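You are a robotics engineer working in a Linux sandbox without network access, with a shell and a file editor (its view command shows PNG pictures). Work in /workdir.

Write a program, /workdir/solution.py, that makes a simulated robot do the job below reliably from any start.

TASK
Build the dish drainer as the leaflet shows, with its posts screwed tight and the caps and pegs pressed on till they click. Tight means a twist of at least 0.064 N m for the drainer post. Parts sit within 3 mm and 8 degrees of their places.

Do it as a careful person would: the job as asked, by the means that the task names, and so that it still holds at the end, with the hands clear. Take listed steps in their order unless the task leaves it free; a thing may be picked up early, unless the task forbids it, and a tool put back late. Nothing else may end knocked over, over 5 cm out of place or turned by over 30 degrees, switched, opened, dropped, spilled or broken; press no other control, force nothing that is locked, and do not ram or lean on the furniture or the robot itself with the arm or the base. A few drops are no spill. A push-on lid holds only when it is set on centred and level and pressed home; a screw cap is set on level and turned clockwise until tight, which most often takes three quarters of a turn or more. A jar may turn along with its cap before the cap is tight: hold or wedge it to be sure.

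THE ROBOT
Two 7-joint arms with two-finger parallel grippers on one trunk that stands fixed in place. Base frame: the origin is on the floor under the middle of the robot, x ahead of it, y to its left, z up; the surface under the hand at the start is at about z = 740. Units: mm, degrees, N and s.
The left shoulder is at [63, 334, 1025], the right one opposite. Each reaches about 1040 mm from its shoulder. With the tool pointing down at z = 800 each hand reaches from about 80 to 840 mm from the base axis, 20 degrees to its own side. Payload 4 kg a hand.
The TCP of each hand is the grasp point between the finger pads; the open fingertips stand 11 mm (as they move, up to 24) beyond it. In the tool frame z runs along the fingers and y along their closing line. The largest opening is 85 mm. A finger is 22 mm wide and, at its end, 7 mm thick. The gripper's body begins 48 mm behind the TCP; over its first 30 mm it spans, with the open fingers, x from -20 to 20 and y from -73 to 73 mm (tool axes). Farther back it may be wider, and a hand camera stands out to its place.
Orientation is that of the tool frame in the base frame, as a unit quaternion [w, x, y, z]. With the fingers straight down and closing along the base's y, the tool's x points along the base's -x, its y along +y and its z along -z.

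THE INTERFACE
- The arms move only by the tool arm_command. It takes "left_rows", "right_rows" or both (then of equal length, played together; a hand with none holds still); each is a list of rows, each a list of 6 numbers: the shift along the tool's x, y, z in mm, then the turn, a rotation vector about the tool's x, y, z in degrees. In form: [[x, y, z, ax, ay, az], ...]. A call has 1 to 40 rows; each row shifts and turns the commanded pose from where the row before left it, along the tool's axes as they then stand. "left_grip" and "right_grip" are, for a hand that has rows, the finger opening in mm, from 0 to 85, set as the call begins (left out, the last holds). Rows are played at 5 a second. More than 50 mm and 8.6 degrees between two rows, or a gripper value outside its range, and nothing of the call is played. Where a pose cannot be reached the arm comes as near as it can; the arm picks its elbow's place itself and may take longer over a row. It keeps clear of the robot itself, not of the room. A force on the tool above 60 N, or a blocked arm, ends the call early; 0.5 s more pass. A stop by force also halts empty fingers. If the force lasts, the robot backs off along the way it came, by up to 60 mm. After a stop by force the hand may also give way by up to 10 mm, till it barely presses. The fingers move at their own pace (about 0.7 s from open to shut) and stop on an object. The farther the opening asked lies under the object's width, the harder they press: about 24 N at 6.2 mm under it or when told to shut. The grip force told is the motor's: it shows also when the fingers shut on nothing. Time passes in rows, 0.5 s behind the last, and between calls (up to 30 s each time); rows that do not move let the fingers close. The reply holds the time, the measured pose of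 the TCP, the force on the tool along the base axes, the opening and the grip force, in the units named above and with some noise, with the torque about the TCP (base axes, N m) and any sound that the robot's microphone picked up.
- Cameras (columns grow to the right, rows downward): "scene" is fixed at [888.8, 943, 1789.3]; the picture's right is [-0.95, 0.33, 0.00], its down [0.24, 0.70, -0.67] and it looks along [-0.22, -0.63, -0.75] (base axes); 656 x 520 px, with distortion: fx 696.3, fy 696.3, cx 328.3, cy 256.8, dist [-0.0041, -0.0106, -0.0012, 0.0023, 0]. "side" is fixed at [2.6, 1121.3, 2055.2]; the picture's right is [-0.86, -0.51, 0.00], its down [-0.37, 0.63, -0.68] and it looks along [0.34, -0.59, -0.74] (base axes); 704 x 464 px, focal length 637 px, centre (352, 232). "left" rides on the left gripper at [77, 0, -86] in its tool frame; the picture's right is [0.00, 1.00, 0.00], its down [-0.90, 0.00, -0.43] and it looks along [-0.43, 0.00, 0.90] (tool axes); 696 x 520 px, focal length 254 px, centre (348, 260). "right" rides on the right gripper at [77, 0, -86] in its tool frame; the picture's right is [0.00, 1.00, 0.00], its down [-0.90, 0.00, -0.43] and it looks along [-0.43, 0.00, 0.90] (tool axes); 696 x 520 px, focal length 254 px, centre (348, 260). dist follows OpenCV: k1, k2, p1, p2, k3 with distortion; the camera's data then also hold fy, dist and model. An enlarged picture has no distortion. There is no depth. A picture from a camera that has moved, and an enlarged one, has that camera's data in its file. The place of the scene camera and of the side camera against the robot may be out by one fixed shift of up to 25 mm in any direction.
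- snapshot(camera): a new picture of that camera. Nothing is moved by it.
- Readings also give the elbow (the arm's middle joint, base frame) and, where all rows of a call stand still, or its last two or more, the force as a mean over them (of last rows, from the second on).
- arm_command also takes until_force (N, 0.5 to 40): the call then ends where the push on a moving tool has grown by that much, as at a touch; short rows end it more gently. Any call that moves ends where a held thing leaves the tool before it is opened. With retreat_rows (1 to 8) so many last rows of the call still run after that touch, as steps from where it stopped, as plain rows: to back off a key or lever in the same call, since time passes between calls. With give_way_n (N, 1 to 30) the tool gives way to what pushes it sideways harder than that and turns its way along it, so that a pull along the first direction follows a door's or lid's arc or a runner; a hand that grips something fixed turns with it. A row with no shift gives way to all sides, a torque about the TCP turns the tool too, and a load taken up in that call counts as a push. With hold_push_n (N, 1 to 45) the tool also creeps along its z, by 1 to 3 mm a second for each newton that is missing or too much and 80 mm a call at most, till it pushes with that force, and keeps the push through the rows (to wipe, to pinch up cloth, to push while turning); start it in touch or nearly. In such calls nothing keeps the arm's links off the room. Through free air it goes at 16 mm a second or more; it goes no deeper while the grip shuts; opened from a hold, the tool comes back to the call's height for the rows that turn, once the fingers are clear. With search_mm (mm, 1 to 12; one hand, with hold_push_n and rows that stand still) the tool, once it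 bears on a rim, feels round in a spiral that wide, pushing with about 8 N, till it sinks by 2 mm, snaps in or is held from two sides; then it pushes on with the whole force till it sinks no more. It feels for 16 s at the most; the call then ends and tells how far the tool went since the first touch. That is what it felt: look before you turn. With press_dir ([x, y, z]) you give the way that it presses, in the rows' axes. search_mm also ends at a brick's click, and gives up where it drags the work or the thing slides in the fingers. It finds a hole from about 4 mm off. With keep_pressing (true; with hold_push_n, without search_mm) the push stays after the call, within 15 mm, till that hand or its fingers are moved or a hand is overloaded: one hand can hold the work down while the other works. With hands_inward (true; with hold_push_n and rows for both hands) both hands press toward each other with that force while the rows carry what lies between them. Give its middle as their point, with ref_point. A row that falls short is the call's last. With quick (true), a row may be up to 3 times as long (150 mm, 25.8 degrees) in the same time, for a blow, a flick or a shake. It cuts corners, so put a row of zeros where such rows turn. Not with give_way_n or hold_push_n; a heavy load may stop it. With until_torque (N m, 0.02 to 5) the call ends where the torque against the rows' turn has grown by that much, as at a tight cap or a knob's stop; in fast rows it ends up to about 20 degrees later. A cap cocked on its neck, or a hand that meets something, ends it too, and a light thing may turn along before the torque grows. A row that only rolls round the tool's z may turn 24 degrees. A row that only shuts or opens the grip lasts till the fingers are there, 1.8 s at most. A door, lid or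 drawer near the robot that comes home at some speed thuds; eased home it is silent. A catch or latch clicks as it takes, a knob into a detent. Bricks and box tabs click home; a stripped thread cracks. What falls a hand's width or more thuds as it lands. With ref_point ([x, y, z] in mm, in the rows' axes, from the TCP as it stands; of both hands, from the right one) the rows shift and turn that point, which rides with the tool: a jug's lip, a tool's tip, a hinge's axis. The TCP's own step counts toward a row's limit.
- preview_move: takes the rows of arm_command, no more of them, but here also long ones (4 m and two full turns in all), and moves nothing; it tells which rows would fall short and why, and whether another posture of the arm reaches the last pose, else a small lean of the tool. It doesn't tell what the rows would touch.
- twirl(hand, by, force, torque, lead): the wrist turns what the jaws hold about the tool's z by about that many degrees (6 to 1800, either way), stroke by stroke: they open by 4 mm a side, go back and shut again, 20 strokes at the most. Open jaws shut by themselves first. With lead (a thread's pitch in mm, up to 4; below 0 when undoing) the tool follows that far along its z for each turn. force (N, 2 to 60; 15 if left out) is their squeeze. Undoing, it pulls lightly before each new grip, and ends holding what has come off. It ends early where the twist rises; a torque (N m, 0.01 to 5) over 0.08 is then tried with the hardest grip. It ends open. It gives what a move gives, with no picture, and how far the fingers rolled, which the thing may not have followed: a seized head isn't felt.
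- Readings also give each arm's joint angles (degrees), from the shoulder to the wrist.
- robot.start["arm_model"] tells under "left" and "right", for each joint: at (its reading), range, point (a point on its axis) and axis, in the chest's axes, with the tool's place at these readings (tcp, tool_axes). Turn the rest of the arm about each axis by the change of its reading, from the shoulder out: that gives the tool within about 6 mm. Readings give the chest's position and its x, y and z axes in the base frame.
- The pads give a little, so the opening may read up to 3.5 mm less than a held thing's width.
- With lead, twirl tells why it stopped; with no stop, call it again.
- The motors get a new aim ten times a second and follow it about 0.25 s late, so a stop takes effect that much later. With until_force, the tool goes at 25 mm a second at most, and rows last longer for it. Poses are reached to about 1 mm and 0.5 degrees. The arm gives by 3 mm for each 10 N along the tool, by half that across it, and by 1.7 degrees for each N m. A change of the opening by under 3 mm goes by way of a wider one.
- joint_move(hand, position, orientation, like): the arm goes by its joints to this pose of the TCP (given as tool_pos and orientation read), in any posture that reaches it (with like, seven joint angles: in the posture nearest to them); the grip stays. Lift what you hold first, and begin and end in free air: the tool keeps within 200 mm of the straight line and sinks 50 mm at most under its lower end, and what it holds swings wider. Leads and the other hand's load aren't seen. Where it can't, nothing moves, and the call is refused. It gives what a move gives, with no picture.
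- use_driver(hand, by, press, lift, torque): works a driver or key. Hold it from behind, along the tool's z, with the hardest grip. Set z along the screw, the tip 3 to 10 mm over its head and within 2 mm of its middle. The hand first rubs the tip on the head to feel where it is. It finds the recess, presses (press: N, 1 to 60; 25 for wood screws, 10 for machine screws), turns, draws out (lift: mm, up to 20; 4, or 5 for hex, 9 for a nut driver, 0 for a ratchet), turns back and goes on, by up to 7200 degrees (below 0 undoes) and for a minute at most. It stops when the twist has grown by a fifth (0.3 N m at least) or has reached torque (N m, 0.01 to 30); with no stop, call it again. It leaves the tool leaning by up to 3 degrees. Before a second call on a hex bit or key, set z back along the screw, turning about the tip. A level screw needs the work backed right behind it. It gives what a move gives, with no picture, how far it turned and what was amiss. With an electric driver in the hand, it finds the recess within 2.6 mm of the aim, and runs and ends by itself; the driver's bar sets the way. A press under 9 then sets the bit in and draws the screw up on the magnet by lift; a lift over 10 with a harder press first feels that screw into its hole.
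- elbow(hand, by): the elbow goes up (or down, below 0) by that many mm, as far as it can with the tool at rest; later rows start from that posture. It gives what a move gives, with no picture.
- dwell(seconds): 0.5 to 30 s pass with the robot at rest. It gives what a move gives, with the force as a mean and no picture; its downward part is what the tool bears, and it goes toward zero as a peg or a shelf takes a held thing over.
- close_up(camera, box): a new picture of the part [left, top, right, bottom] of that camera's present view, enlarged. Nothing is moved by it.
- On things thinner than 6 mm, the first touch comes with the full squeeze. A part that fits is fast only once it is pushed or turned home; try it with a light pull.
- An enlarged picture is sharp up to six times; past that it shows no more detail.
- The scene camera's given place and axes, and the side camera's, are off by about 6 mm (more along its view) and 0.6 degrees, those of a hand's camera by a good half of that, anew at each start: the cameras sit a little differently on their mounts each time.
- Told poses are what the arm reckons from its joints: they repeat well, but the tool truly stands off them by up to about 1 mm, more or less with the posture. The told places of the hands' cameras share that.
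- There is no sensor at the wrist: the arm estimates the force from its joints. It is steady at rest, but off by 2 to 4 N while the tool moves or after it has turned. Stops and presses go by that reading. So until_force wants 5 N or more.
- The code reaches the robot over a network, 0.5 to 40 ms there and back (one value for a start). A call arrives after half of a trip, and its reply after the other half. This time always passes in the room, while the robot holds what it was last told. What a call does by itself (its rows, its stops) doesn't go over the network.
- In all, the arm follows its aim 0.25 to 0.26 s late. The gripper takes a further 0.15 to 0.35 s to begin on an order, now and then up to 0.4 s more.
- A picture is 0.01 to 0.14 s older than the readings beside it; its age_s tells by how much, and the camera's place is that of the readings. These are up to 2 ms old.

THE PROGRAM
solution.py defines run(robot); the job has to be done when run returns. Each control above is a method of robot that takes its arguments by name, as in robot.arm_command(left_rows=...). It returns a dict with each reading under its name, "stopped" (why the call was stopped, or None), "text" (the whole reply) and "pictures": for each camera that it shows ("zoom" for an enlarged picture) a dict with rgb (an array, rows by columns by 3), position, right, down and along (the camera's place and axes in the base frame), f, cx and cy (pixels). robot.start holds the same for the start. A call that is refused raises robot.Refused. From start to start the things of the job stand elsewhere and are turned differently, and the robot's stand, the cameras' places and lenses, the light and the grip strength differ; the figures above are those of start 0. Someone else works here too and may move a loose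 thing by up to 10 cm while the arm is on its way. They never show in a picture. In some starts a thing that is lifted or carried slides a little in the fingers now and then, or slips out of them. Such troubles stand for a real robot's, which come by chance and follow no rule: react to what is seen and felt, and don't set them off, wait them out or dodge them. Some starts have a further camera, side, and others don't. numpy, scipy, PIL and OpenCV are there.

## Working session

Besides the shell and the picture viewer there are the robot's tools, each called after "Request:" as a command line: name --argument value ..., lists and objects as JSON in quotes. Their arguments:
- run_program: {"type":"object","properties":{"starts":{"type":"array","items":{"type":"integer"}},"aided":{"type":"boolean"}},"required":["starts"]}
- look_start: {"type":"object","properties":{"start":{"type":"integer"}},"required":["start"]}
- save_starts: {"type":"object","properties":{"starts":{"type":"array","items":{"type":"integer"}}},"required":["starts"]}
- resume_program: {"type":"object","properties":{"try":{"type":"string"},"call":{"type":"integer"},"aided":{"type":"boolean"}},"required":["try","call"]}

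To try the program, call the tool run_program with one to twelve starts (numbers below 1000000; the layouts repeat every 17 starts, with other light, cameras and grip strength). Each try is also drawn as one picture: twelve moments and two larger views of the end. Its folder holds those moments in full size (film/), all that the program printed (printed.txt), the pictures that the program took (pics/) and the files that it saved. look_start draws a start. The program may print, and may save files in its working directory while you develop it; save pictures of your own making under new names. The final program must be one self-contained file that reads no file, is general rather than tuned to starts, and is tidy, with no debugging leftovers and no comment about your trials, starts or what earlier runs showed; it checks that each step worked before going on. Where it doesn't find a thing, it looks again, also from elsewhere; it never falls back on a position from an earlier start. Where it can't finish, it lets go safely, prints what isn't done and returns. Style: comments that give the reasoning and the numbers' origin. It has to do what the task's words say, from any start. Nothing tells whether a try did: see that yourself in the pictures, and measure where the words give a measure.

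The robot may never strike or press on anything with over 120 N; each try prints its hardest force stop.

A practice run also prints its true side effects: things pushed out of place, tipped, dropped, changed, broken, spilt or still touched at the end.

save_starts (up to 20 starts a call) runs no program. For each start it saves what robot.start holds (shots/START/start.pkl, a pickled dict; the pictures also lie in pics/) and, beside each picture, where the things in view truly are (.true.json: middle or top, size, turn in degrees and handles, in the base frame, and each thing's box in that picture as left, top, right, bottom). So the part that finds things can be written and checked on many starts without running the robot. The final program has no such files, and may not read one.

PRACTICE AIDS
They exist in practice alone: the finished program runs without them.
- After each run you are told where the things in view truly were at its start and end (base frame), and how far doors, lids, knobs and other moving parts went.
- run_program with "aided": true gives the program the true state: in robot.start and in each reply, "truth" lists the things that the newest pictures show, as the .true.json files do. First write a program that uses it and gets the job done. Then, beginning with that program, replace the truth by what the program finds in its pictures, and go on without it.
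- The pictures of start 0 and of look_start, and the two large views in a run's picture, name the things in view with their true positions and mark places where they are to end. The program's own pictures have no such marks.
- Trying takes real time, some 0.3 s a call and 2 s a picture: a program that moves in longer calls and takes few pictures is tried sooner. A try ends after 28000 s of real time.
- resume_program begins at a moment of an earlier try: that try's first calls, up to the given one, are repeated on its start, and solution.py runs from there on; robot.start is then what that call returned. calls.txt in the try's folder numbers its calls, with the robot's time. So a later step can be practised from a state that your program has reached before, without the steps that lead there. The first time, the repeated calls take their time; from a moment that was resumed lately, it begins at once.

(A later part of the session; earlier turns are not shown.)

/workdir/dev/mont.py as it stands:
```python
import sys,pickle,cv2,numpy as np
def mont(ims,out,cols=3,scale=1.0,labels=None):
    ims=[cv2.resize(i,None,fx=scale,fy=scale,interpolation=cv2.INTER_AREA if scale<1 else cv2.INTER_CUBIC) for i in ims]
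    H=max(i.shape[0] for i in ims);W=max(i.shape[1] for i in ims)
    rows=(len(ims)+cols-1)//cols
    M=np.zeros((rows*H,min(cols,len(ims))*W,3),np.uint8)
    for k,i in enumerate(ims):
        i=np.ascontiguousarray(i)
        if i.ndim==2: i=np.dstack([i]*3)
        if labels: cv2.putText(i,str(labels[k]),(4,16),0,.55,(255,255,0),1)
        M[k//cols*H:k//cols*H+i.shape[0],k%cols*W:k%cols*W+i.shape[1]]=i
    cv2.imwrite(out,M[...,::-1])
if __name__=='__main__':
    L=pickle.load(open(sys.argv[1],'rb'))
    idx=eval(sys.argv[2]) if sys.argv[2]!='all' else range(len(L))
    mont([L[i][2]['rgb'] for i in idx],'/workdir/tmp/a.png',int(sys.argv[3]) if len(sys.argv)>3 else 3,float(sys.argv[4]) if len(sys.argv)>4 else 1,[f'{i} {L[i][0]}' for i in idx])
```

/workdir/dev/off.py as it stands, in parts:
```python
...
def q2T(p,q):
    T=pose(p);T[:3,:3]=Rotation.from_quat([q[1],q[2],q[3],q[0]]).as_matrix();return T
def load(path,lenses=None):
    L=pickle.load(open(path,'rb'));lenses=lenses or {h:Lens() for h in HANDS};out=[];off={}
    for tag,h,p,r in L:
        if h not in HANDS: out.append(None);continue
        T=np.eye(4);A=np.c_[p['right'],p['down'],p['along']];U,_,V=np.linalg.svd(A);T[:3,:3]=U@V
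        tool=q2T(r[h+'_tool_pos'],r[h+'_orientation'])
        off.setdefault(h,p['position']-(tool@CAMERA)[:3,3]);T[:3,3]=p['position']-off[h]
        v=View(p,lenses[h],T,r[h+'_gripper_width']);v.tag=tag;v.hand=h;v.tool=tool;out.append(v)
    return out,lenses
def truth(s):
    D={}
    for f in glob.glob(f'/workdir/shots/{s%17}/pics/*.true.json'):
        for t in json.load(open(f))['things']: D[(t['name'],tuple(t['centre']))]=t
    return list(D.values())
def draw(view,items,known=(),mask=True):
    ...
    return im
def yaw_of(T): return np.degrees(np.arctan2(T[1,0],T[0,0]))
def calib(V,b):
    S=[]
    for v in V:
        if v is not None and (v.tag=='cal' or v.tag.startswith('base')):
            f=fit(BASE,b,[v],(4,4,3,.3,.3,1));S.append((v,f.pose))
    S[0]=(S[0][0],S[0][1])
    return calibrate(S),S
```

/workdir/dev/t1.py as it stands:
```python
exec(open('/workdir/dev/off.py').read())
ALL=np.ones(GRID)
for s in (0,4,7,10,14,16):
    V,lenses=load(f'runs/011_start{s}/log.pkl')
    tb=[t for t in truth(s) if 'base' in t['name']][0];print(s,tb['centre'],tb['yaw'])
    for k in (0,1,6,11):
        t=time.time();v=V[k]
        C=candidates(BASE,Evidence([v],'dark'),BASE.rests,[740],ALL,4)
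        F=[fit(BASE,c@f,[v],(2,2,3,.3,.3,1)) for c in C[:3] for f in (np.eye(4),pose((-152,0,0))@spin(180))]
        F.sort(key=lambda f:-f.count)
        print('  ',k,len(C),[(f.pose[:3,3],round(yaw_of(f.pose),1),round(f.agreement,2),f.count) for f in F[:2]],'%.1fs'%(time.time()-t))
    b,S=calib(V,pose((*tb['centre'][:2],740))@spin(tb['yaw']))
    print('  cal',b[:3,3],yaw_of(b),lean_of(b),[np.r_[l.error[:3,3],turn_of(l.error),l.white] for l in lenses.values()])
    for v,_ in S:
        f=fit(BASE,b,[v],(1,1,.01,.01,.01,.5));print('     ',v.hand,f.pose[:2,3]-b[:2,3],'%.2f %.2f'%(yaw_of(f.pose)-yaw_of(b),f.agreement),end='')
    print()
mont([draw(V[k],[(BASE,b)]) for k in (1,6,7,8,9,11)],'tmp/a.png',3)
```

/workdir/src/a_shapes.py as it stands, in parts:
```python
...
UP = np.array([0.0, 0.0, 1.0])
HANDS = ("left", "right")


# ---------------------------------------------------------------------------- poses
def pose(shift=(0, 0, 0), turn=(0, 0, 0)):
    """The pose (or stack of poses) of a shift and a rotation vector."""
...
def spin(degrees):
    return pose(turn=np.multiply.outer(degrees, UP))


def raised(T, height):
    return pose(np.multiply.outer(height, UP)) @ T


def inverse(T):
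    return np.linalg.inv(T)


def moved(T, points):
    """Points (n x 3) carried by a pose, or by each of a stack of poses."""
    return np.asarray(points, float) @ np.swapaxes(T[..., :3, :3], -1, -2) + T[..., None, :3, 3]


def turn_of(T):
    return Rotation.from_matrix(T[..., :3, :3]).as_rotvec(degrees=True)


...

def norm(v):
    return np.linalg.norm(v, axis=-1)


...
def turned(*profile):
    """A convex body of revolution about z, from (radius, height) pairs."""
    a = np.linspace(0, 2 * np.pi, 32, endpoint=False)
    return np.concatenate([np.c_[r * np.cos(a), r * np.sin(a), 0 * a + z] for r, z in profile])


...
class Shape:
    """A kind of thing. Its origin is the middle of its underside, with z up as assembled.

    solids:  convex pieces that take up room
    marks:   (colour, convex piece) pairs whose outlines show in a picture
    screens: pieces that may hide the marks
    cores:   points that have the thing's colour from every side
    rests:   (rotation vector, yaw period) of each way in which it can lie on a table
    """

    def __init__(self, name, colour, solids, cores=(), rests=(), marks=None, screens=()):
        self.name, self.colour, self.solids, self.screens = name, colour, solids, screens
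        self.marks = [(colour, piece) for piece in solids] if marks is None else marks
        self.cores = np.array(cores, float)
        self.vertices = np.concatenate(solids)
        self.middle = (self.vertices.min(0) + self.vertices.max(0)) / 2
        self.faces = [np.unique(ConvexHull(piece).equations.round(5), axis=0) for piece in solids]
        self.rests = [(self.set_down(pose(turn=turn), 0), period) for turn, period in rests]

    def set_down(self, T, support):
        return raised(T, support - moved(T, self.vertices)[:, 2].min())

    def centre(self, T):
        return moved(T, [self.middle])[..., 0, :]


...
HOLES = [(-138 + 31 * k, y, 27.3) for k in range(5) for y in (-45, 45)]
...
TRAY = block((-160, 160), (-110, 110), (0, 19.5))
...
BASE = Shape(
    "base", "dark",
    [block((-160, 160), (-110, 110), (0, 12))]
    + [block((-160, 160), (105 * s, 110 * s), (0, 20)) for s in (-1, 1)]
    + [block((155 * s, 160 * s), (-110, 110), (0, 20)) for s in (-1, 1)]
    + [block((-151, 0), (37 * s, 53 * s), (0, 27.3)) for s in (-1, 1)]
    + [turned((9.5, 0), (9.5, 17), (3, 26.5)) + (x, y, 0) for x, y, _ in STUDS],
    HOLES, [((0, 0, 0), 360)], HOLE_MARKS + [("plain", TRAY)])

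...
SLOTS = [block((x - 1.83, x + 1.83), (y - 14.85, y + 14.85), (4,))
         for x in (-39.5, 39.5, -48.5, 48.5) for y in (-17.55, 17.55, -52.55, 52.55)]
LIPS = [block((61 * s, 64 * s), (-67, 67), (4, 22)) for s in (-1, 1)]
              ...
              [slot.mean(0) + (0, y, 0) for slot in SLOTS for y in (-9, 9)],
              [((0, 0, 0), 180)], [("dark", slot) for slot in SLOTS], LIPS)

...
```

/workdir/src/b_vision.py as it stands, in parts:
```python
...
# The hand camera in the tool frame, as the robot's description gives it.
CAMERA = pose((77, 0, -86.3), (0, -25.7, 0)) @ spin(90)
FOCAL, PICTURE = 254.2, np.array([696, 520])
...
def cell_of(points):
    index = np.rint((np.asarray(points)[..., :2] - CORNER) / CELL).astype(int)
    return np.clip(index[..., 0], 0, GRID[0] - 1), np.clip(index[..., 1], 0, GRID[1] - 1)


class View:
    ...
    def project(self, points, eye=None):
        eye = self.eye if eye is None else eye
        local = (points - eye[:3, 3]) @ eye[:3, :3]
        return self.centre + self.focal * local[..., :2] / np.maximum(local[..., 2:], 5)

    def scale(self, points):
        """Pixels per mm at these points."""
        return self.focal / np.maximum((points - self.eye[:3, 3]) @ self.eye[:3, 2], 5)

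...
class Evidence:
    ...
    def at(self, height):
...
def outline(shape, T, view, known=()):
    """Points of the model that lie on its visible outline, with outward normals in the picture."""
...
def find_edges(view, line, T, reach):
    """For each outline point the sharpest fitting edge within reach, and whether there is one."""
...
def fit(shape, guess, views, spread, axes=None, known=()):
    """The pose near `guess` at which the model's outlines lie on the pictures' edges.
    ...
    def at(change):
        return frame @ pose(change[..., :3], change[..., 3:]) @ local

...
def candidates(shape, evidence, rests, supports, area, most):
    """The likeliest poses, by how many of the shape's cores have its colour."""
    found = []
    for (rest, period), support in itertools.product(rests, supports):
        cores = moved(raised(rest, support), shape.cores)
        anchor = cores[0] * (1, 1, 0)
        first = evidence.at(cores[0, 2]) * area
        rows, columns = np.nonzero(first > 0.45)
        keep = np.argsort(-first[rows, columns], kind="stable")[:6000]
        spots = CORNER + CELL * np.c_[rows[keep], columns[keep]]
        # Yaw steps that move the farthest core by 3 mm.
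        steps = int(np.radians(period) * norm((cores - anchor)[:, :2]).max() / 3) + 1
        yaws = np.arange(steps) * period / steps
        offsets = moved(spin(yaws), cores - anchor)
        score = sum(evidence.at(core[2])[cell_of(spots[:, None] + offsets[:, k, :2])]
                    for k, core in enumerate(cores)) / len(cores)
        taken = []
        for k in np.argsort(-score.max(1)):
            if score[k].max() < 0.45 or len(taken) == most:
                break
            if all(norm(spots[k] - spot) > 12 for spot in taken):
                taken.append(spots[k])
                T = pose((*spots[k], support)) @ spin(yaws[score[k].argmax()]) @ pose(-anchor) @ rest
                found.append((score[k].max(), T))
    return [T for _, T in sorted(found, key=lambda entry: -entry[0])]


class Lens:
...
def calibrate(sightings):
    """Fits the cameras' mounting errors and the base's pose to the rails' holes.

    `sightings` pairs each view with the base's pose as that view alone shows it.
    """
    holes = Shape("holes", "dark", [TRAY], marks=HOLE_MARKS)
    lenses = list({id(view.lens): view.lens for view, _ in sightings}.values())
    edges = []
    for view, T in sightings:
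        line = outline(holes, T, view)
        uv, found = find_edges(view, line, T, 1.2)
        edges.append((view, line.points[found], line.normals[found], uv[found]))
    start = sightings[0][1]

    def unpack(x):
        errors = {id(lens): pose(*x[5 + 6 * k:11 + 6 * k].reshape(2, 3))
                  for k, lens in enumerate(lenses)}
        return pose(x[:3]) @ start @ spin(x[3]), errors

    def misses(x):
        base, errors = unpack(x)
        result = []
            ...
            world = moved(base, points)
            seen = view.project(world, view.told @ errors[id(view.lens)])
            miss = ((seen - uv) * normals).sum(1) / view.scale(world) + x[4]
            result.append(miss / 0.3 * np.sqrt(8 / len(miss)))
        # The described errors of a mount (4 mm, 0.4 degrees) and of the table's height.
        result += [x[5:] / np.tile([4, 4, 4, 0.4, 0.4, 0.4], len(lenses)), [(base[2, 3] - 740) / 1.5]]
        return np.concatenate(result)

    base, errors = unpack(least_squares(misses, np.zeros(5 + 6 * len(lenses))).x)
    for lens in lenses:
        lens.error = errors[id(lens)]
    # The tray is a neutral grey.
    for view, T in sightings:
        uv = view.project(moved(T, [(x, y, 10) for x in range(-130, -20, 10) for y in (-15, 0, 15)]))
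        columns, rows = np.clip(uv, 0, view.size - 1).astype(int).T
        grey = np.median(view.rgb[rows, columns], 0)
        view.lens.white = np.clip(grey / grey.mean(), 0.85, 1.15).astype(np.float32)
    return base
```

```bash
cd /workdir && cat > dev/t2.py <<'E'
exec(open('/workdir/dev/off.py').read())
s=16
V,lenses=load(f'runs/011_start{s}/log.pkl')
tb=[t for t in truth(s) if 'base' in t['name']][0]
b=pose((*tb['centre'][:2],740))@spin(tb['yaw'])
ims=[]
for v in V:
    if v and v.tag=='cal':
        f=fit(BASE,b,[v],(4,4,3,.3,.3,1));print(f.pose[:3,3],yaw_of(f.pose),f.agreement,f.count,v.tool[:3,3],turn_of(inverse(v.tool@CAMERA)@v.told),(inverse(v.tool@CAMERA)@v.told)[:3,3]);ims.append(draw(v,[(BASE,f.pose)]))
mont(ims,'tmp/a.png',3,.9)
E
python3 dev/t2.py; grep -n "" runs/011_start16/calls.txt | cut -c1-150 | tail -32; python3 -c "
import pickle
for l in pickle.load(open('runs/011_start16/log.pkl','rb')): print(l[0],l[1],l[2].get('age_s'),list(l[2]))" | head -8
```

```text
[539.3  -21.96 745.67] -90.07979070128906 0.911504424778761 103 [496.  -11.4 979.9] [ 0.11  0.02 -0.05] [-0.26 -0.39  0.21]
[533.54 -20.06 743.11] -90.08339568906702 0.9270833333333334 89 [580.1  30.7 933.3] [ 0.14 -0.06  0.09] [0.09 0.62 0.37]
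[535.05 -17.42 743.99] -90.04801994853442 0.941747572815534 97 [534.7  53.6 898.3] [ 0.25  0.03 -0.04] [0.03 0.21 0.16]
[532.26 -14.61 738.8 ] -90.44341256050002 0.9405940594059405 95 [487.2 114.8 980.9] [0.21 0.07 0.06] [ 0.22  0.58 -0.11]
[528.62 -18.71 740.05] -90.35345147501782 0.9545454545454546 105 [533.2 101.8 955.8] [ 0.15 -0.02 -0.01] [ 0.05  0.38 -0.29]
[537.04 -24.93 738.99] -90.48362671600258 0.9606299212598425 122 [533.8  58.2 897.6] [ 0.32 -0.09  0.  ] [ 0.03  0.2  -0.1 ]
1:1 2.5 s arm_command
2:2 2.5 s snapshot
3:3 7.0 s arm_command
4:4 7.0 s snapshot
5:5 8.9 s arm_command
6:6 8.9 s snapshot
7:7 12.8 s arm_command
8:8 12.8 s snapshot
9:9 13.7 s arm_command
10:10 13.8 s close_up
11:11 15.8 s arm_command
12:12 15.9 s close_up
13:13 17.8 s arm_command
14:14 17.8 s close_up
15:15 20.7 s arm_command
16:16 22.5 s arm_command
17:17 22.6 s snapshot
18:18 26.9 s arm_command
19:19 26.9 s snapshot
20:20 28.3 s arm_command
21:21 28.3 s close_up
22:22 30.2 s arm_command
23:23 30.2 s close_up
24:24 33.0 s arm_command
25:25 33.0 s close_up
start left 0.131 ['position', 'right', 'down', 'along', 'f', 'cx', 'cy', 'age_s', 'rgb']
start right 0.116 ['position', 'right', 'down', 'along', 'f', 'cx', 'cy', 'age_s', 'rgb']
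start scene 0.103 ['position', 'right', 'down', 'along', 'f', 'cx', 'cy', 'fy', 'dist', 'model', 'age_s', 'rgb']
survey right 0.124 ['position', 'right', 'down', 'along', 'f', 'cx', 'cy', 'age_s', 'rgb']
survey left 0.103 ['position', 'right', 'down', 'along', 'f', 'cx', 'cy', 'age_s', 'rgb']
survey left 0.104 ['position', 'right', 'down', 'along', 'f', 'cx', 'cy', 'age_s', 'rgb']
survey left 0.115 ['position', 'right', 'down', 'along', 'f', 'cx', 'cy', 'age_s', 'rgb']
cal left 0.129 ['position', 'right', 'down', 'along', 'f', 'cx', 'cy', 'age_s', 'rgb']
```

View /workdir/tmp/a.png

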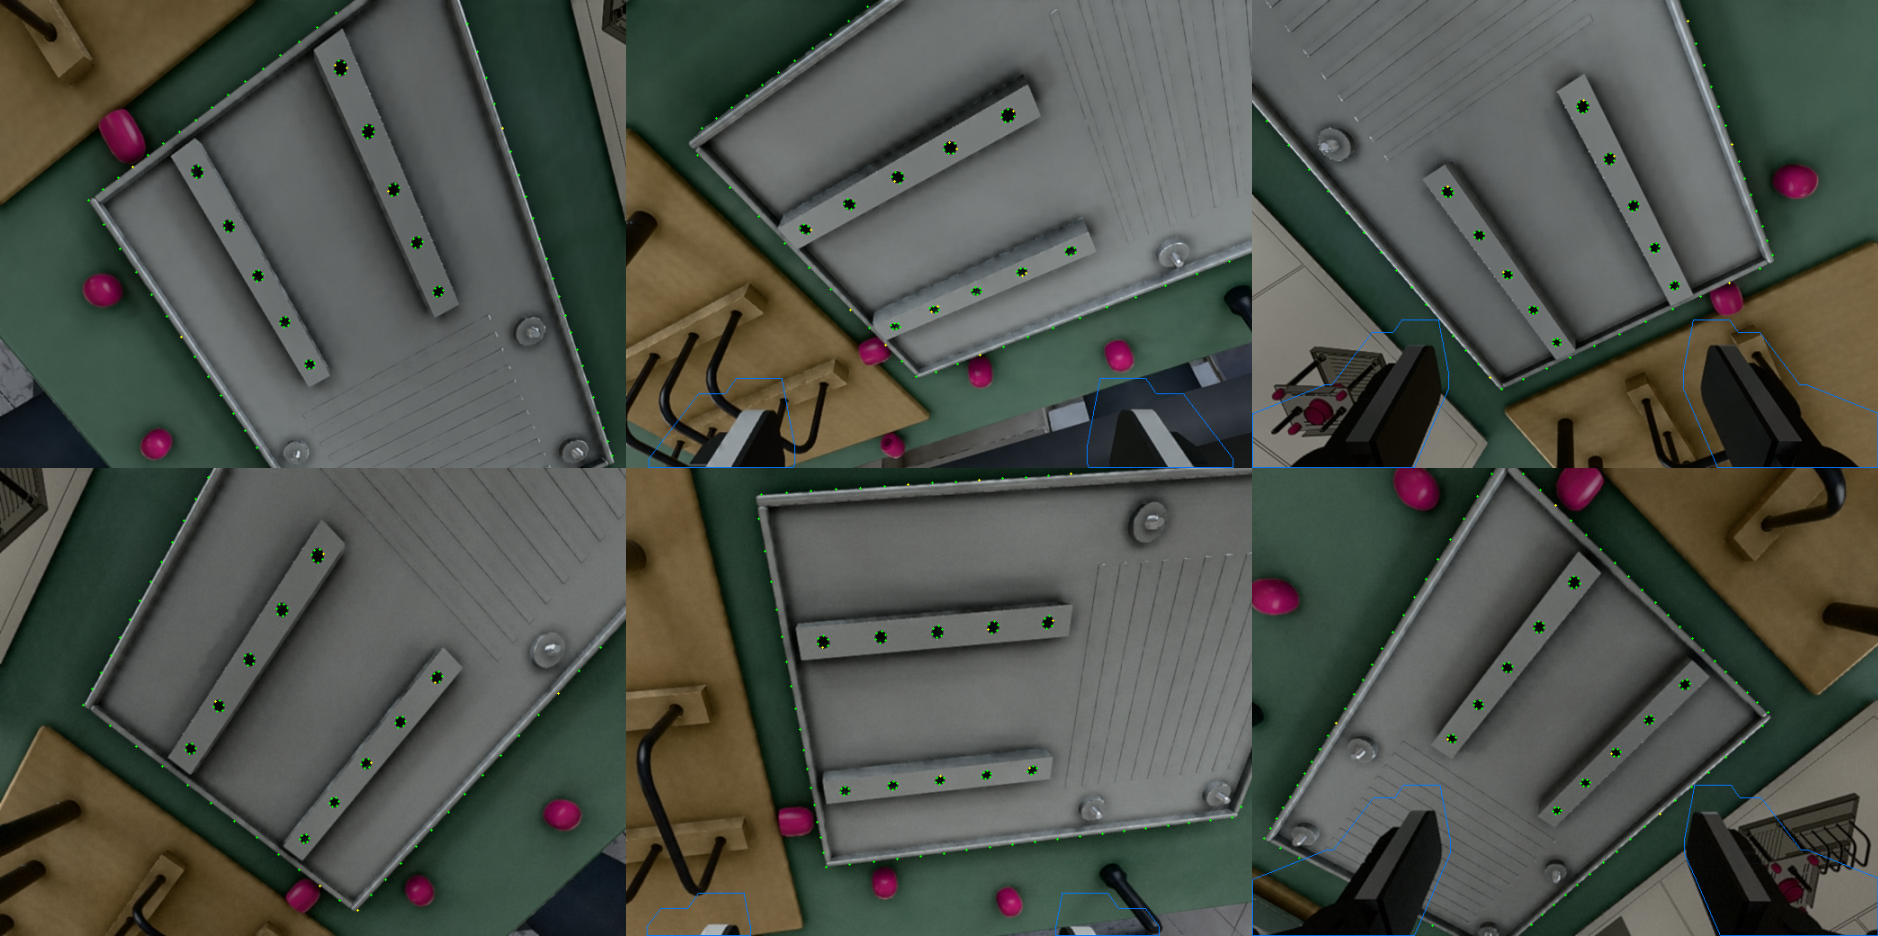

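```bash
cd /workdir && cat > dev/t3.py <<'E'
exec(open('/workdir/dev/off.py').read())
for path in ['runs/012_start16']+[f'runs/011_start{s}' for s in (0,4,7)]:
  L=pickle.load(open(path+'/log.pkl','rb'))
  for h in HANDS:
    A=[];b=[];rv=[]
    for tag,hh,p,r in L:
        if hh!=h: continue
        tool=q2T(r[h+'_tool_pos'],r[h+'_orientation']);A.append(np.c_[tool[:3,:3],np.eye(3)]);b.append(p['position']-tool[:3,3])
        C=np.eye(4);C[:3,:3]=np.c_[p['right'],p['down'],p['along']];rv.append(turn_of(inverse(tool@CAMERA)@C))
    A=np.concatenate(A);b=np.concatenate(b);x=np.linalg.lstsq(A,b,rcond=None)[0];print(path,h,x,np.std(A@x-b).round(2),np.mean(rv,0),np.std(rv,0))
print(p['right'],p['position'],r['left_orientation'])
E
python3 dev/t3.py
```

```text
runs/012_start16 left [ 77.04  -0.02 -85.8    0.24   1.31   0.65] 0.13 [0.18 0.02 0.02] [0.05 0.04 0.07]
runs/012_start16 right [ 76.81  -0.   -86.09   0.82  -0.08   0.27] 0.17 [ 0.2  -0.02  0.  ] [0.04 0.06 0.05]
runs/011_start0 left [ 76.87  -0.06 -85.19   0.49   1.35   1.32] 0.16 [ 0.22 -0.   -0.04] [0.07 0.07 0.07]
runs/011_start0 right [ 76.75   0.01 -87.07   0.92  -0.3   -0.57] 0.16 [ 0.19  0.01 -0.01] [0.04 0.08 0.04]
runs/011_start4 left [ 76.87   0.02 -85.39  -0.55   1.19   1.03] 0.14 [0.2  0.02 0.  ] [0.02 0.05 0.04]
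runs/011_start4 right [ 76.85  -0.   -86.51   0.76   0.42  -0.1 ] 0.13 [ 0.22  0.01 -0.03] [0.02 0.04 0.03]
runs/011_start7 left [ 76.8   -0.   -86.04  -1.53   0.5    0.47] 0.11 [ 0.24 -0.01  0.01] [0.07 0.08 0.05]
runs/011_start7 right [ 76.83  -0.09 -84.27   0.36   1.03   2.24] 0.15 [0.22 0.01 0.04] [0.08 0.07 0.06]
[0.69 0.73 0.  ] [420.4 162.9 983.3] [0.001, 1.0, 0.0, -0.003]
```

```bash
cd /workdir && python3 - <<'E'
import re
p='src/b_vision.py';s=open(p).read()
s=s.replace("CAMERA = pose((77, 0, -86.3), (0, -25.7, 0)) @ spin(90)","CAMERA = pose((76.9, 0, -86), (0, -25.5, 0)) @ spin(90)")
s=s.replace("    start = sightings[0][1]\n","    start = levelled(sightings[0][1])\n")
s=s.replace("""    base, errors = unpack(least_squares(misses, np.zeros(5 + 6 * len(lenses))).x)""","""    base, errors = unpack(least_squares(misses, np.zeros(5 + 6 * len(lenses)), method="lm").x)""")
s=s.replace("""        cores = moved(raised(rest, support), shape.cores)
        anchor = cores[0] * (1, 1, 0)
        first = evidence.at(cores[0, 2]) * area""","""        cores = moved(raised(rest, support), np.r_[shape.cores, shape.gaps])
        anchor = cores[0] * (1, 1, 0)
        first = evidence.at(cores[0, 2]) * area""")
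s=s.replace("""        score = sum(evidence.at(core[2])[cell_of(spots[:, None] + offsets[:, k, :2])]
                    for k, core in enumerate(cores)) / len(cores)
""","""        score = sum(evidence.at(core[2])[cell_of(spots[:, None] + offsets[:, k, :2])]
                    * (1 if k < len(shape.cores) else -1)
                    for k, core in enumerate(cores)) / len(shape.cores)
""")
s=s.replace("score[k].max() < 0.45","score[k].max() < 0.35")
open(p,'w').write(s)
p='src/a_shapes.py';s=open(p).read()
s=s.replace('''def norm(v):''','''def yaw_of(T):
    return np.degrees(np.arctan2(T[..., 1, 0], T[..., 0, 0]))


def levelled(T):
    return pose(T[:3, 3]) @ spin(yaw_of(T))


def norm(v):''')
s=s.replace('''    cores:   points that have the thing's colour from every side
''','''    cores:   points that have the thing's colour from every side; gaps: points that lack it
''')
s=s.replace('''rests=(), marks=None, screens=()):''','''rests=(), marks=None, screens=(), gaps=()):''')
s=s.replace('''        self.cores = np.array(cores, float)
''','''        self.cores, self.gaps = np.reshape(cores, (-1, 3)), np.reshape(gaps, (-1, 3))
''')
s=s.replace('''HOLE_MARKS + [("plain", TRAY)])''','''HOLE_MARKS + [("plain", TRAY)],
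    gaps=[(x + 12, y, z) for x, y, z in HOLES] + [(x, 0.75 * y, z) for x, y, z in HOLES[::3]])''')
s=s.replace('''[("dark", slot) for slot in SLOTS], LIPS)''','''[("dark", slot) for slot in SLOTS], LIPS,
              [(x, y, 4) for x in (-33, 33) for y in (-50, -35, 35, 50)]
              + [(x, y, 4) for x in (-42, 42) for y in (-75, 75)])''')
open(p,'w').write(s)
p='dev/off.py';s=open(p).read()
s=s.replace("off.setdefault(h,p['position']-(tool@CAMERA)[:3,3]);T[:3,3]=p['position']-off[h]","off.setdefault(h,p['position']-(tool@CAMERA)[:3,3]);T[:3,3]=p['position']-off[h]")
s=s.replace("def yaw_of(T): return np.degrees(np.arctan2(T[1,0],T[0,0]))\n","")
open(p,'w').write(s)
E
python3 dev/t3.py | head -2; python3 dev/t1.py 2>&1 | sed 's/np.float64//g; s/np.int64//g; s/array//g'
```

```text
runs/012_start16 left [ 77.04  -0.02 -85.8    0.24   1.31   0.65] 0.13 [-0.02  0.02  0.02] [0.05 0.04 0.07]
runs/012_start16 right [ 76.81  -0.   -86.09   0.82  -0.08   0.27] 0.17 [-0.   -0.02  0.  ] [0.04 0.06 0.05]
0 [604.0, 0.0, 753.0] -11.0
   0 4 [(([604.05,  -3.77, 741.35]), (-11.0), (0.89), (102)), (([603.99,  -2.8 , 741.98]), (-11.0), (0.8), (91))] 1.4s
   1 4 [(([651.7, 301.9, 741.3]), (-74.2), (0.32), (38)), (([696.34, 388.01, 743.74]), (18.1), (0.26), (29))] 1.3s
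   6 4 [(([604.37,  -0.08, 740.7 ]), (-11.0), (0.91), (110)), (([573.63,   6.04, 740.81]), (-11.1), (0.62), (80))] 1.3s
   11 4 [(([600.33,   2.88, 743.63]), (-10.9), (0.91), (111)), (([570.1 ,   9.19, 742.79]), (-10.9), (0.61), (78))] 1.3s
  cal [604.4    0.3  739.35] -11.038706414749994 0.0 [([ 1.36,  5.01,  2.81,  0.77, -0.23, -0.01,  1.01,  1.  ,  0.99]), ([-3.81, -0.91,  6.37,  0.43, -0.06,  0.21,  1.02,  1.  ,  0.98])]
      left [ 0.02 -0.01] 0.05 0.91      left [-0.02  0.  ] -0.03 0.95      left [-0.04 -0.46] -0.02 0.90      right [-0.07  0.05] -0.03 0.92      right [0.18 0.1 ] -0.01 0.89      right [0.   0.47] 0.12 0.92
4 [397.0, -60.0, 753.0] 18.0
   0 4 [(([478.68, 254.85, 736.48]), (47.3), (0.14), (20)), (([728.41, 592.78, 739.29]), (-38.1), (0.18), (19))] 1.4s
   1 4 [(([384.73, 224.02, 735.71]), (109.2), (0.28), (24)), (([ 457.01, -333.18,  741.61]), (-55.8), (0.16), (19))] 1.3s
   6 4 [(([392.6 , -59.72, 738.4 ]), (17.8), (0.88), (98)), (([ 247.49, -107.35,  737.8 ]), (-162.0), (0.62), (67))] 1.3s
   11 4 [(([395.6 , -58.06, 740.3 ]), (18.1), (0.93), (130)), (([395.6 , -58.05, 740.32]), (18.1), (0.91), (128))] 1.3s
  cal [396.74 -60.09 739.5 ] 17.92163758694573 8.537736462515939e-07 [([ 3.44, -0.61, -0.06, -0.23,  0.1 ,  0.1 ,  0.98,  1.01,  1.02]), ([-1.01, -1.22,  0.83,  0.09, -0.06,  0.18,  0.96,  1.02,  1.02])]
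      left [-0.    0.16] 0.04 0.93      left [-0.04 -0.12] -0.13 0.92      left [-0.12 -0.17] -0.05 0.97      right [ 0.1 -0.1] -0.03 0.83      right [0.06 0.16] 0.09 0.87      right [ 0.23 -0.32] -0.16 0.91
7 [402.0, 105.0, 753.0] -178.0
   0 4 [(([400.86, 110.72, 740.17]), (-177.7), (0.75), (70)), (([401.04, 109.82, 739.57]), (-177.6), (0.74), (70))] 1.3s
   1 4 [(([404.93, 102.6 , 748.55]), (-177.9), (0.95), (126)), (([557.12, 108.39, 748.1 ]), (2.1), (0.64), (79))] 1.4s
   6 4 [(([407.43, 107.64, 742.64]), (-177.7), (0.94), (132)), (([407.41, 107.67, 742.74]), (-177.7), (0.92), (129))] 1.4s
   11 4 [(([406.53, 113.28, 743.49]), (-178.1), (0.93), (118)), (([558.05, 119.4 , 742.9 ]), (2.2), (0.62), (78))] 1.3s
  cal [402.49 104.81 739.34] -177.50053189880808 0.0 [([-4.38,  2.69,  2.66,  0.22,  0.  , -0.21,  1.02,  1.01,  0.97]), ([ 2.2 , -4.37,  6.8 ,  0.22,  0.1 , -0.42,  1.01,  1.01,  0.97])]
      left [ 0.07 -0.14] -0.06 0.95      left [ 0.13 -0.18] 0.15 0.78      left [-0.14 -0.31] 0.15 0.99      right [-0.13  0.1 ] -0.00 0.92      right [ 0.12 -0.04] 0.01 0.87      right [-0.1  0.2] -0.15 0.96
10 [614.0, -123.0, 753.0] -86.0
   0 4 [(([ 613.74, -123.58,  736.19]), (-85.8), (0.88), (108)), (([602.06,  29.06, 737.72]), (94.2), (0.59), (77))] 1.4s
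   1 4 [(([ 616.55, -124.54,  738.08]), (-86.0), (0.95), (121)), (([ 616.44, -124.6 ,  738.25]), (-86.0), (0.93), (118))] 1.4s
   6 4 [(([647.33,  98.85, 737.72]), (-55.2), (0.21), (28)), (([558.37, 224.31, 741.77]), (125.5), (0.19), (22))] 1.4s
   11 4 [(([ 614.14, -121.58,  737.76]), (-86.0), (0.93), (127)), (([ 614.16, -121.61,  737.74]), (-86.0), (0.92), (126))] 1.4s
  cal [ 613.3  -123.66  740.31] -85.89932660360333 0.0 [([ 0.26, -0.73, -2.86, -0.25, -0.14, -0.11,  0.98,  1.01,  1.02]), ([ 1.68, -0.08, -1.84,  0.31, -0.19, -0.2 ,  0.97,  1.01,  1.03])]
      left [-0.12 -0.18] -0.09 0.85      left [-0.27 -0.25] -0.08 0.93      left [-0.   -0.05] -0.07 0.87      right [ 0.21 -0.  ] 0.12 0.88      right [ 0.19 -0.18] 0.01 0.89      right [-0.17 -0.01] -0.02 0.90
14 [498.0, -119.0, 753.0] -92.0
   0 4 [(([ 496.22, -117.96,  742.13]), (-91.4), (0.9), (113)), (([ 496.15, -117.91,  742.22]), (-91.5), (0.87), (110))] 1.4s
   1 4 [(([499.38, -90.31, 739.59]), (-91.6), (0.59), (82)), (([503.49,  62.25, 736.88]), (88.6), (0.54), (75))] 1.5s
   6 4 [(([ 497.89, -115.49,  740.15]), (-91.5), (0.83), (106)), (([501.65,  37.06, 741.73]), (88.6), (0.56), (73))] 1.4s
   11 4 [(([ 498.29, -117.1 ,  739.01]), (-91.6), (0.91), (124)), (([ 498.31, -117.13,  739.07]), (-91.6), (0.89), (122))] 1.4s
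  cal [ 498.57 -118.75  739.72] -91.43963140236303 0.0 [([-0.54,  1.28,  2.24,  0.1 ,  0.13,  0.03,  1.05,  1.02,  0.93]), ([-0.19,  3.5 , -2.27,  0.73,  0.25,  0.05,  1.08,  1.01,  0.91])]
      left [ 0.04 -0.26] 0.05 0.95      left [0.45 0.04] 0.07 0.92      left [-0.09 -0.05] 0.02 0.91      right [-0.06  0.13] -0.08 0.92      right [ 0.13 -0.09] -0.03 0.88      right [-0.35  0.2 ] -0.04 0.94
16 [535.0, -20.0, 753.0] -90.0
   0 4 [(([534.87, -15.06, 743.93]), (-90.2), (0.79), (84)), (([534.9 , -14.98, 743.99]), (-90.2), (0.78), (83))] 1.5s
   1 4 [(([541.55, -52.71, 737.42]), (-90.2), (0.66), (87)), (([541.98,  99.1 , 737.9 ]), (89.6), (0.57), (74))] 1.3s
   6 4 [(([535.78, -20.93, 745.07]), (-90.5), (0.91), (113)), (([536.64, 131.53, 746.07]), (89.7), (0.63), (83))] 1.4s
   11 4 [(([ 333.63, -126.07,  737.93]), (135.8), (0.18), (25)), (([ 443.32, -232.84,  738.79]), (-44.5), (0.18), (20))] 1.4s
  cal [537.61 -19.43 745.42] -89.13051507055356 0.0 [([-2.78, -1.19, -1.21, -0.22,  0.28, -0.92,  0.98,  1.02,  1.01]), ([ 1.88, -0.82, -8.44,  0.33,  0.21, -1.26,  1.  ,  1.01,  0.99])]
      left [ 0.33 -0.16] 0.06 0.87      left [0.13 0.24] 0.03 0.83      left [0.08 0.14] 0.01 0.88      right [0.24 0.12] -0.03 0.91      right [ 0.08 -0.24] 0.11 0.87      right [-0.77  0.16] -0.16 0.90
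```

```bash
cd /workdir && python3 - <<'E'
p='src/b_vision.py';s=open(p).read()
a=s.index("    start = levelled(sightings[0][1])");b=s.index("    # The tray is a neutral grey.")
s=s[:a]+'''    start = levelled(sightings[0][1])
    # The unknowns, each in units of its described error: the base (the table's height is known),
    # the holes' seeming size, each camera's mount, and the arm's own error at each view.
    sizes = np.r_[50, 50, 1, 10, 0.5, np.tile([4, 4, 4, 0.4, 0.4, 0.4], len(lenses)),
                  np.tile([0.5, 0.5, 0.5, 0.1, 0.1, 0.1], len(edges))]

    def unpack(x):
        x = x * sizes
        errors = pose(*x[5:].reshape(-1, 2, 3).swapaxes(0, 1))
        return pose((*start[:2, 3] + x[:2], TABLE + x[2])) @ spin(yaw_of(start) + x[3]), x[4], errors

    def misses(x):
        base, swell, errors = unpack(x)
        result = [x]
        for (view, points, normals, uv), slack in zip(edges, errors[len(lenses):]):
            world = moved(base, points)
            seen = view.project(world, view.told @ slack @ errors[lenses.index(view.lens)])
            result.append((((seen - uv) * normals).sum(1) + swell) / 0.6)
        return np.concatenate(result)

    base, _, errors = unpack(least_squares(misses, np.zeros(len(sizes)), method="lm").x)
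    for lens, error in zip(lenses, errors):
        lens.error = error
'''+s[b:]
s=s.replace("lenses = list({id(view.lens): view.lens for view, _ in sightings}.values())","lenses = list(dict.fromkeys(view.lens for view, _ in sightings))")
open(p,'w').write(s)
p='src/a_shapes.py';s=open(p).read()
s=s.replace('HANDS = ("left", "right")\n','HANDS = ("left", "right")\nTABLE = 740.0\n')
open(p,'w').write(s)
p='dev/off.py';s=open(p).read()
s=s.replace("""        if v is not None and (v.tag=='cal' or v.tag.startswith('base')):
            f=fit(BASE,b,[v],(4,4,3,.3,.3,1));S.append((v,f.pose))""","""        if v is not None and (v.tag in('cal','start','survey') or v.tag.startswith('base')):
            f=fit(BASE,b,[v],(4,4,3,.3,.3,1))
            if f.agreement>.8 and f.count>70: S.append((v,f.pose))""")
open(p,'w').write(s)
E
cat > dev/t1.py <<'E'
exec(open('/workdir/dev/off.py').read())
for s,path in [(s,f'runs/011_start{s}') for s in (0,4,7,10,14,16)]+[(16,'runs/012_start16'),(11,'runs/004_start11')]:
    V,lenses=load(path+'/log.pkl')
    tb=[t for t in truth(s) if 'base' in t['name']][0];print(s,tb['centre'],tb['yaw'])
    t=time.time();b,S=calib(V,pose((*tb['centre'][:2],740))@spin(tb['yaw']))
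    print('  cal',b[:3,3],round(yaw_of(b),2),[np.r_[l.error[:3,3],turn_of(l.error)] for l in lenses.values()],len(S),time.time()-t)
    for v,_ in S:
        f=fit(BASE,b,[v],(1,1,.01,.01,.01,.5));print('  ',v.hand[0],f.pose[:2,3]-b[:2,3],end='')
    print()
E
python3 dev/t1.py 2>&1 | sed 's/np.float64//g; s/np.int64//g; s/array//g'
```

```text
0 [604.0, 0.0, 753.0] -11.0
  cal [604.46   0.25 740.23] -10.99 [([-0.15,  3.14,  2.08,  0.35,  0.11,  0.11]), ([-1.96, -2.12,  5.63,  0.12, -0.42, -0.01])] 10 0.5262606143951416
   l [ 0.64 -1.47]   r [0.63 1.19]   l [ 0.24 -1.28]   l [ 0.26 -0.43]   l [ 0.3  -0.26]   l [-0.29 -0.55]   r [-0.06  0.75]   r [0.1  0.69]   r [0.38 0.44]   r [-0.    0.74]
4 [397.0, -60.0, 753.0] 18.0
  cal [396.82 -59.91 739.76] 18.02 [([ 3.01, -0.48, -0.32, -0.22,  0.19,  0.02]), ([-1.6 , -0.29,  0.57,  0.27,  0.08,  0.14])] 8 0.48746299743652344
   l [ 0.28 -0.51]   l [-0.18  0.22]   l [-0.06 -0.21]   l [-0.2  -0.24]   r [-0.16  0.04]   r [ 0.15 -0.3 ]   r [0.04 0.26]   r [ 0.1  -0.39]
7 [402.0, 105.0, 753.0] -178.0
  cal [402.42 105.08 740.3 ] -177.73 [([-3.61,  2.43,  2.03,  0.11, -0.2 , -0.03]), ([ 2.22, -4.45,  6.02,  0.13,  0.04, -0.22])] 9 0.5061080455780029
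   r [-0.2  -0.13]   l [ 0.11 -0.1 ]   l [ 0.21 -0.33]   l [ 0.56 -0.2 ]   l [-0.2 -0.4]   r [0.14 0.79]   r [-0.32  0.01]   r [0.26 0.07]   r [-0.25  0.12]
10 [614.0, -123.0, 753.0] -86.0
  cal [ 613.4  -123.6   739.85] -85.87 [([-0.22, -0.27, -2.5 , -0.13, -0.04, -0.09]), ([ 0.87, -1.19, -1.66,  0.1 , -0.01, -0.19])] 10 0.4895014762878418
   l [0.05 0.07]   r [-0.11 -0.52]   l [-0.3  -0.34]   l [-0.05 -0.18]   l [-0.24 -0.26]   l [ 0.03 -0.05]   r [-0.19  0.04]   r [-0.05  0.06]   r [-0.1  -0.31]   r [-0.28  0.04]
14 [498.0, -119.0, 753.0] -92.0
  cal [ 498.04 -118.74  739.6 ] -91.64 [([ 0.02, -0.03,  2.37, -0.21, -0.03,  0.21]), ([-0.61,  2.04, -1.97,  0.41,  0.23,  0.22])] 10 0.5097167491912842
   l [-0.59  0.42]   r [-0.78  0.1 ]   l [-0.73  0.61]   l [-0.02 -0.86]   l [0.3  0.11]   l [0.23 0.  ]   r [-0.68 -0.09]   r [0.02 0.61]   r [-0.11 -0.04]   r [-0.31 -0.05]
16 [535.0, -20.0, 753.0] -90.0
  cal [535.54 -19.62 740.81] -90.01 [([-1.94, -2.36,  2.69,  0.02, -0.04, -0.15]), ([ 0.79, -4.88, -4.67, -0.18,  0.11, -0.36])] 10 0.5357406139373779
   l [-0.84  1.48]   r [ 0.5  -0.31]   l [-1.26 -0.31]   l [2.51 0.04]   l [0.06 1.03]   l [1.07 0.07]   r [-2.16 -1.24]   r [0.27 0.4 ]   r [-0.7  -0.24]   r [-0.59 -0.39]
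16 [535.0, -20.0, 753.0] -90.0
  cal [535.54 -20.22 739.94] -90.18 [([-1.84, -2.66,  2.53,  0.18,  0.09,  0.02]), ([ 0.94, -5.37, -4.29, -0.11, -0.01, -0.21])] 6 0.24928569793701172
   l [ 0.35 -0.1 ]   l [ 0.65 -0.07]   l [0.31 0.4 ]   r [-0.5  -0.28]   r [-0.09  0.15]   r [-0.72  0.01]
11 [524.0, -18.0, 753.0] -93.0
  cal [524.39 -17.76 740.01] -92.69 [([ 0.67, -1.02,  3.37, -0.52,  0.01, -0.3 ]), ([-1.02,  0.82,  4.62,  0.09,  0.06, -0.1 ])] 12 0.5899953842163086
   l [-0.36 -0.05]   l [-0.06 -0.24]   l [ 0.02 -0.04]   l [-0.04 -0.07]   l [-0.11 -0.23]   l [-0.08 -0.01]   l [-0.2  -0.18]   r [0.16 0.11]   r [ 0.19 -0.06]   r [0.21 0.14]   r [0.05 0.21]   r [0.15 0.42]
```

```bash
cd /workdir && cat > dev/t4.py <<'E'
exec(open('/workdir/dev/off.py').read())
from scipy.optimize import minimize
def prof(make,x0,items,sd,show=None,iters=4):
    """items: list of (T, views, spread). joint fit of the shape's parameters and poses"""
    x=np.array(x0,float);Ts=[i[0] for i in items]
    for it in range(iters):
        sh=make(x);obs=[]
        for k,(T,vs,sp) in enumerate(items):
            if it==0: Ts[k]=fit(sh,T,vs,sp).pose
            for v in vs:
                line=outline(sh,Ts[k],v)
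                if len(line.points)<3: continue
                e,ok=find_edges(v,line,Ts[k],[4,2.5,1.5,1][min(it,3)]);obs.append((k,v,e[ok]))
        def f(y):
            sh_=make(y[:len(x)],True);d=y[len(x):].reshape(-1,6);out=[(y[:len(x)]-x0)/sd*.3]
            for j,(k,v,e) in enumerate(obs):
                T=Ts[k]@pose(d[k,:3],d[k,3:]);dist=[]
                for piece in sh_:
                    h=cv2.convexHull(v.project(moved(T,piece)).astype(np.float32))
                    dist.append([cv2.pointPolygonTest(h,(float(a),float(b)),True) for a,b in e+d[len(Ts)+j,:2]*v.scale(T[:3,3])])
                out.append(np.max(dist,0)/v.scale(T[:3,3]));out.append(d[len(Ts)+j]*1.)
            for k,(T0,_,sp) in enumerate(items):
                T=Ts[k]@pose(d[k,:3],d[k,3:]);out.append(np.r_[T[:3,3]-T0[:3,3],turn_of(T@inverse(T0))]/np.array(sp)*.3)
            return np.concatenate(out)
        y0=np.r_[x,np.zeros(6*(len(Ts)+len(obs)))]
        def jac(y):
            f0=f(y);return np.array([(f(y+np.eye(len(y))[i]*.02)-f0)/.02 for i in range(len(y))]).T
        s=least_squares(f,y0,jac,loss='soft_l1',f_scale=.2,max_nfev=6);x=s.x[:len(x)]
        for k in range(len(Ts)): d=s.x[len(x)+6*k:][:6];Ts[k]=Ts[k]@pose(d[:3],d[3:])
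    print('x',x,'med',np.median(abs(s.fun)).round(3),[T[:3,3] for T in Ts]);return [draw(v,[(make(x),T)],mask=False) for T,(_,vs,_) in zip(Ts,items) for v in vs]
def mk(col,fn): return lambda x,raw=False: fn(x) if raw else Shape('x',col,fn(x))
def setup(path,s):
    V,lenses=load(path+'/log.pkl');tb=[t for t in truth(s) if 'base' in t['name']][0];calib(V,pose((*tb['centre'][:2],740))@spin(tb['yaw']));return V
if __name__=='__main__':
    V=setup('runs/012_start16',16);ims=[]
    up=(3,3,.2,.2,.2,.01)
    ims+=prof(mk('pink',lambda x:[turned((x[0],0),(x[1],x[2]),(x[1],x[3]),(x[4],x[5]),(x[6],x[7]),(.1,x[8]))]),[8,9,4,13,7.6,18,4.5,21,21.7],
      [(pose((346,225,749),(0,-90,0)),[V[3],V[4]],(3,3,.5,.1,1,3)),(pose((461,166,749),(90,0,0)),[V[5]],(3,3,.2,1,.1,3)),(pose((395,99,740)),[V[6],V[7]],up)],1)
    ims+=prof(mk('dark',lambda x:[turned((x[0],0),(x[0],x[1]),(x[2],x[3])),turned((x[2],x[3]),(x[2],x[4]),(x[5],x[6]))]),[8,12,5,16,64,3,70],[(pose((378,-103,740)),[V[11],V[12],V[13]],up)],3)
    mont(ims,'tmp/a.png',3,.8)
E
time python3 dev/t4.py 2>&1 | sed 's/np.float64//g; s/np.int64//g; s/array//g'
```

```text
x [ 9.    9.85  4.07 13.19  8.54 18.21  4.76 21.7  21.83] med 0.036 [([347.21, 224.49, 748.87]), ([463.13, 166.06, 749.03]), ([396.77,  98.75, 739.19])]
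x [ 9.41 11.94  6.12 16.01 65.2   4.52 70.72] med 0.038 [([369.88, -96.62, 740.01])]
real	0m2.534s
user	0m3.426s
sys	0m0.122s
```

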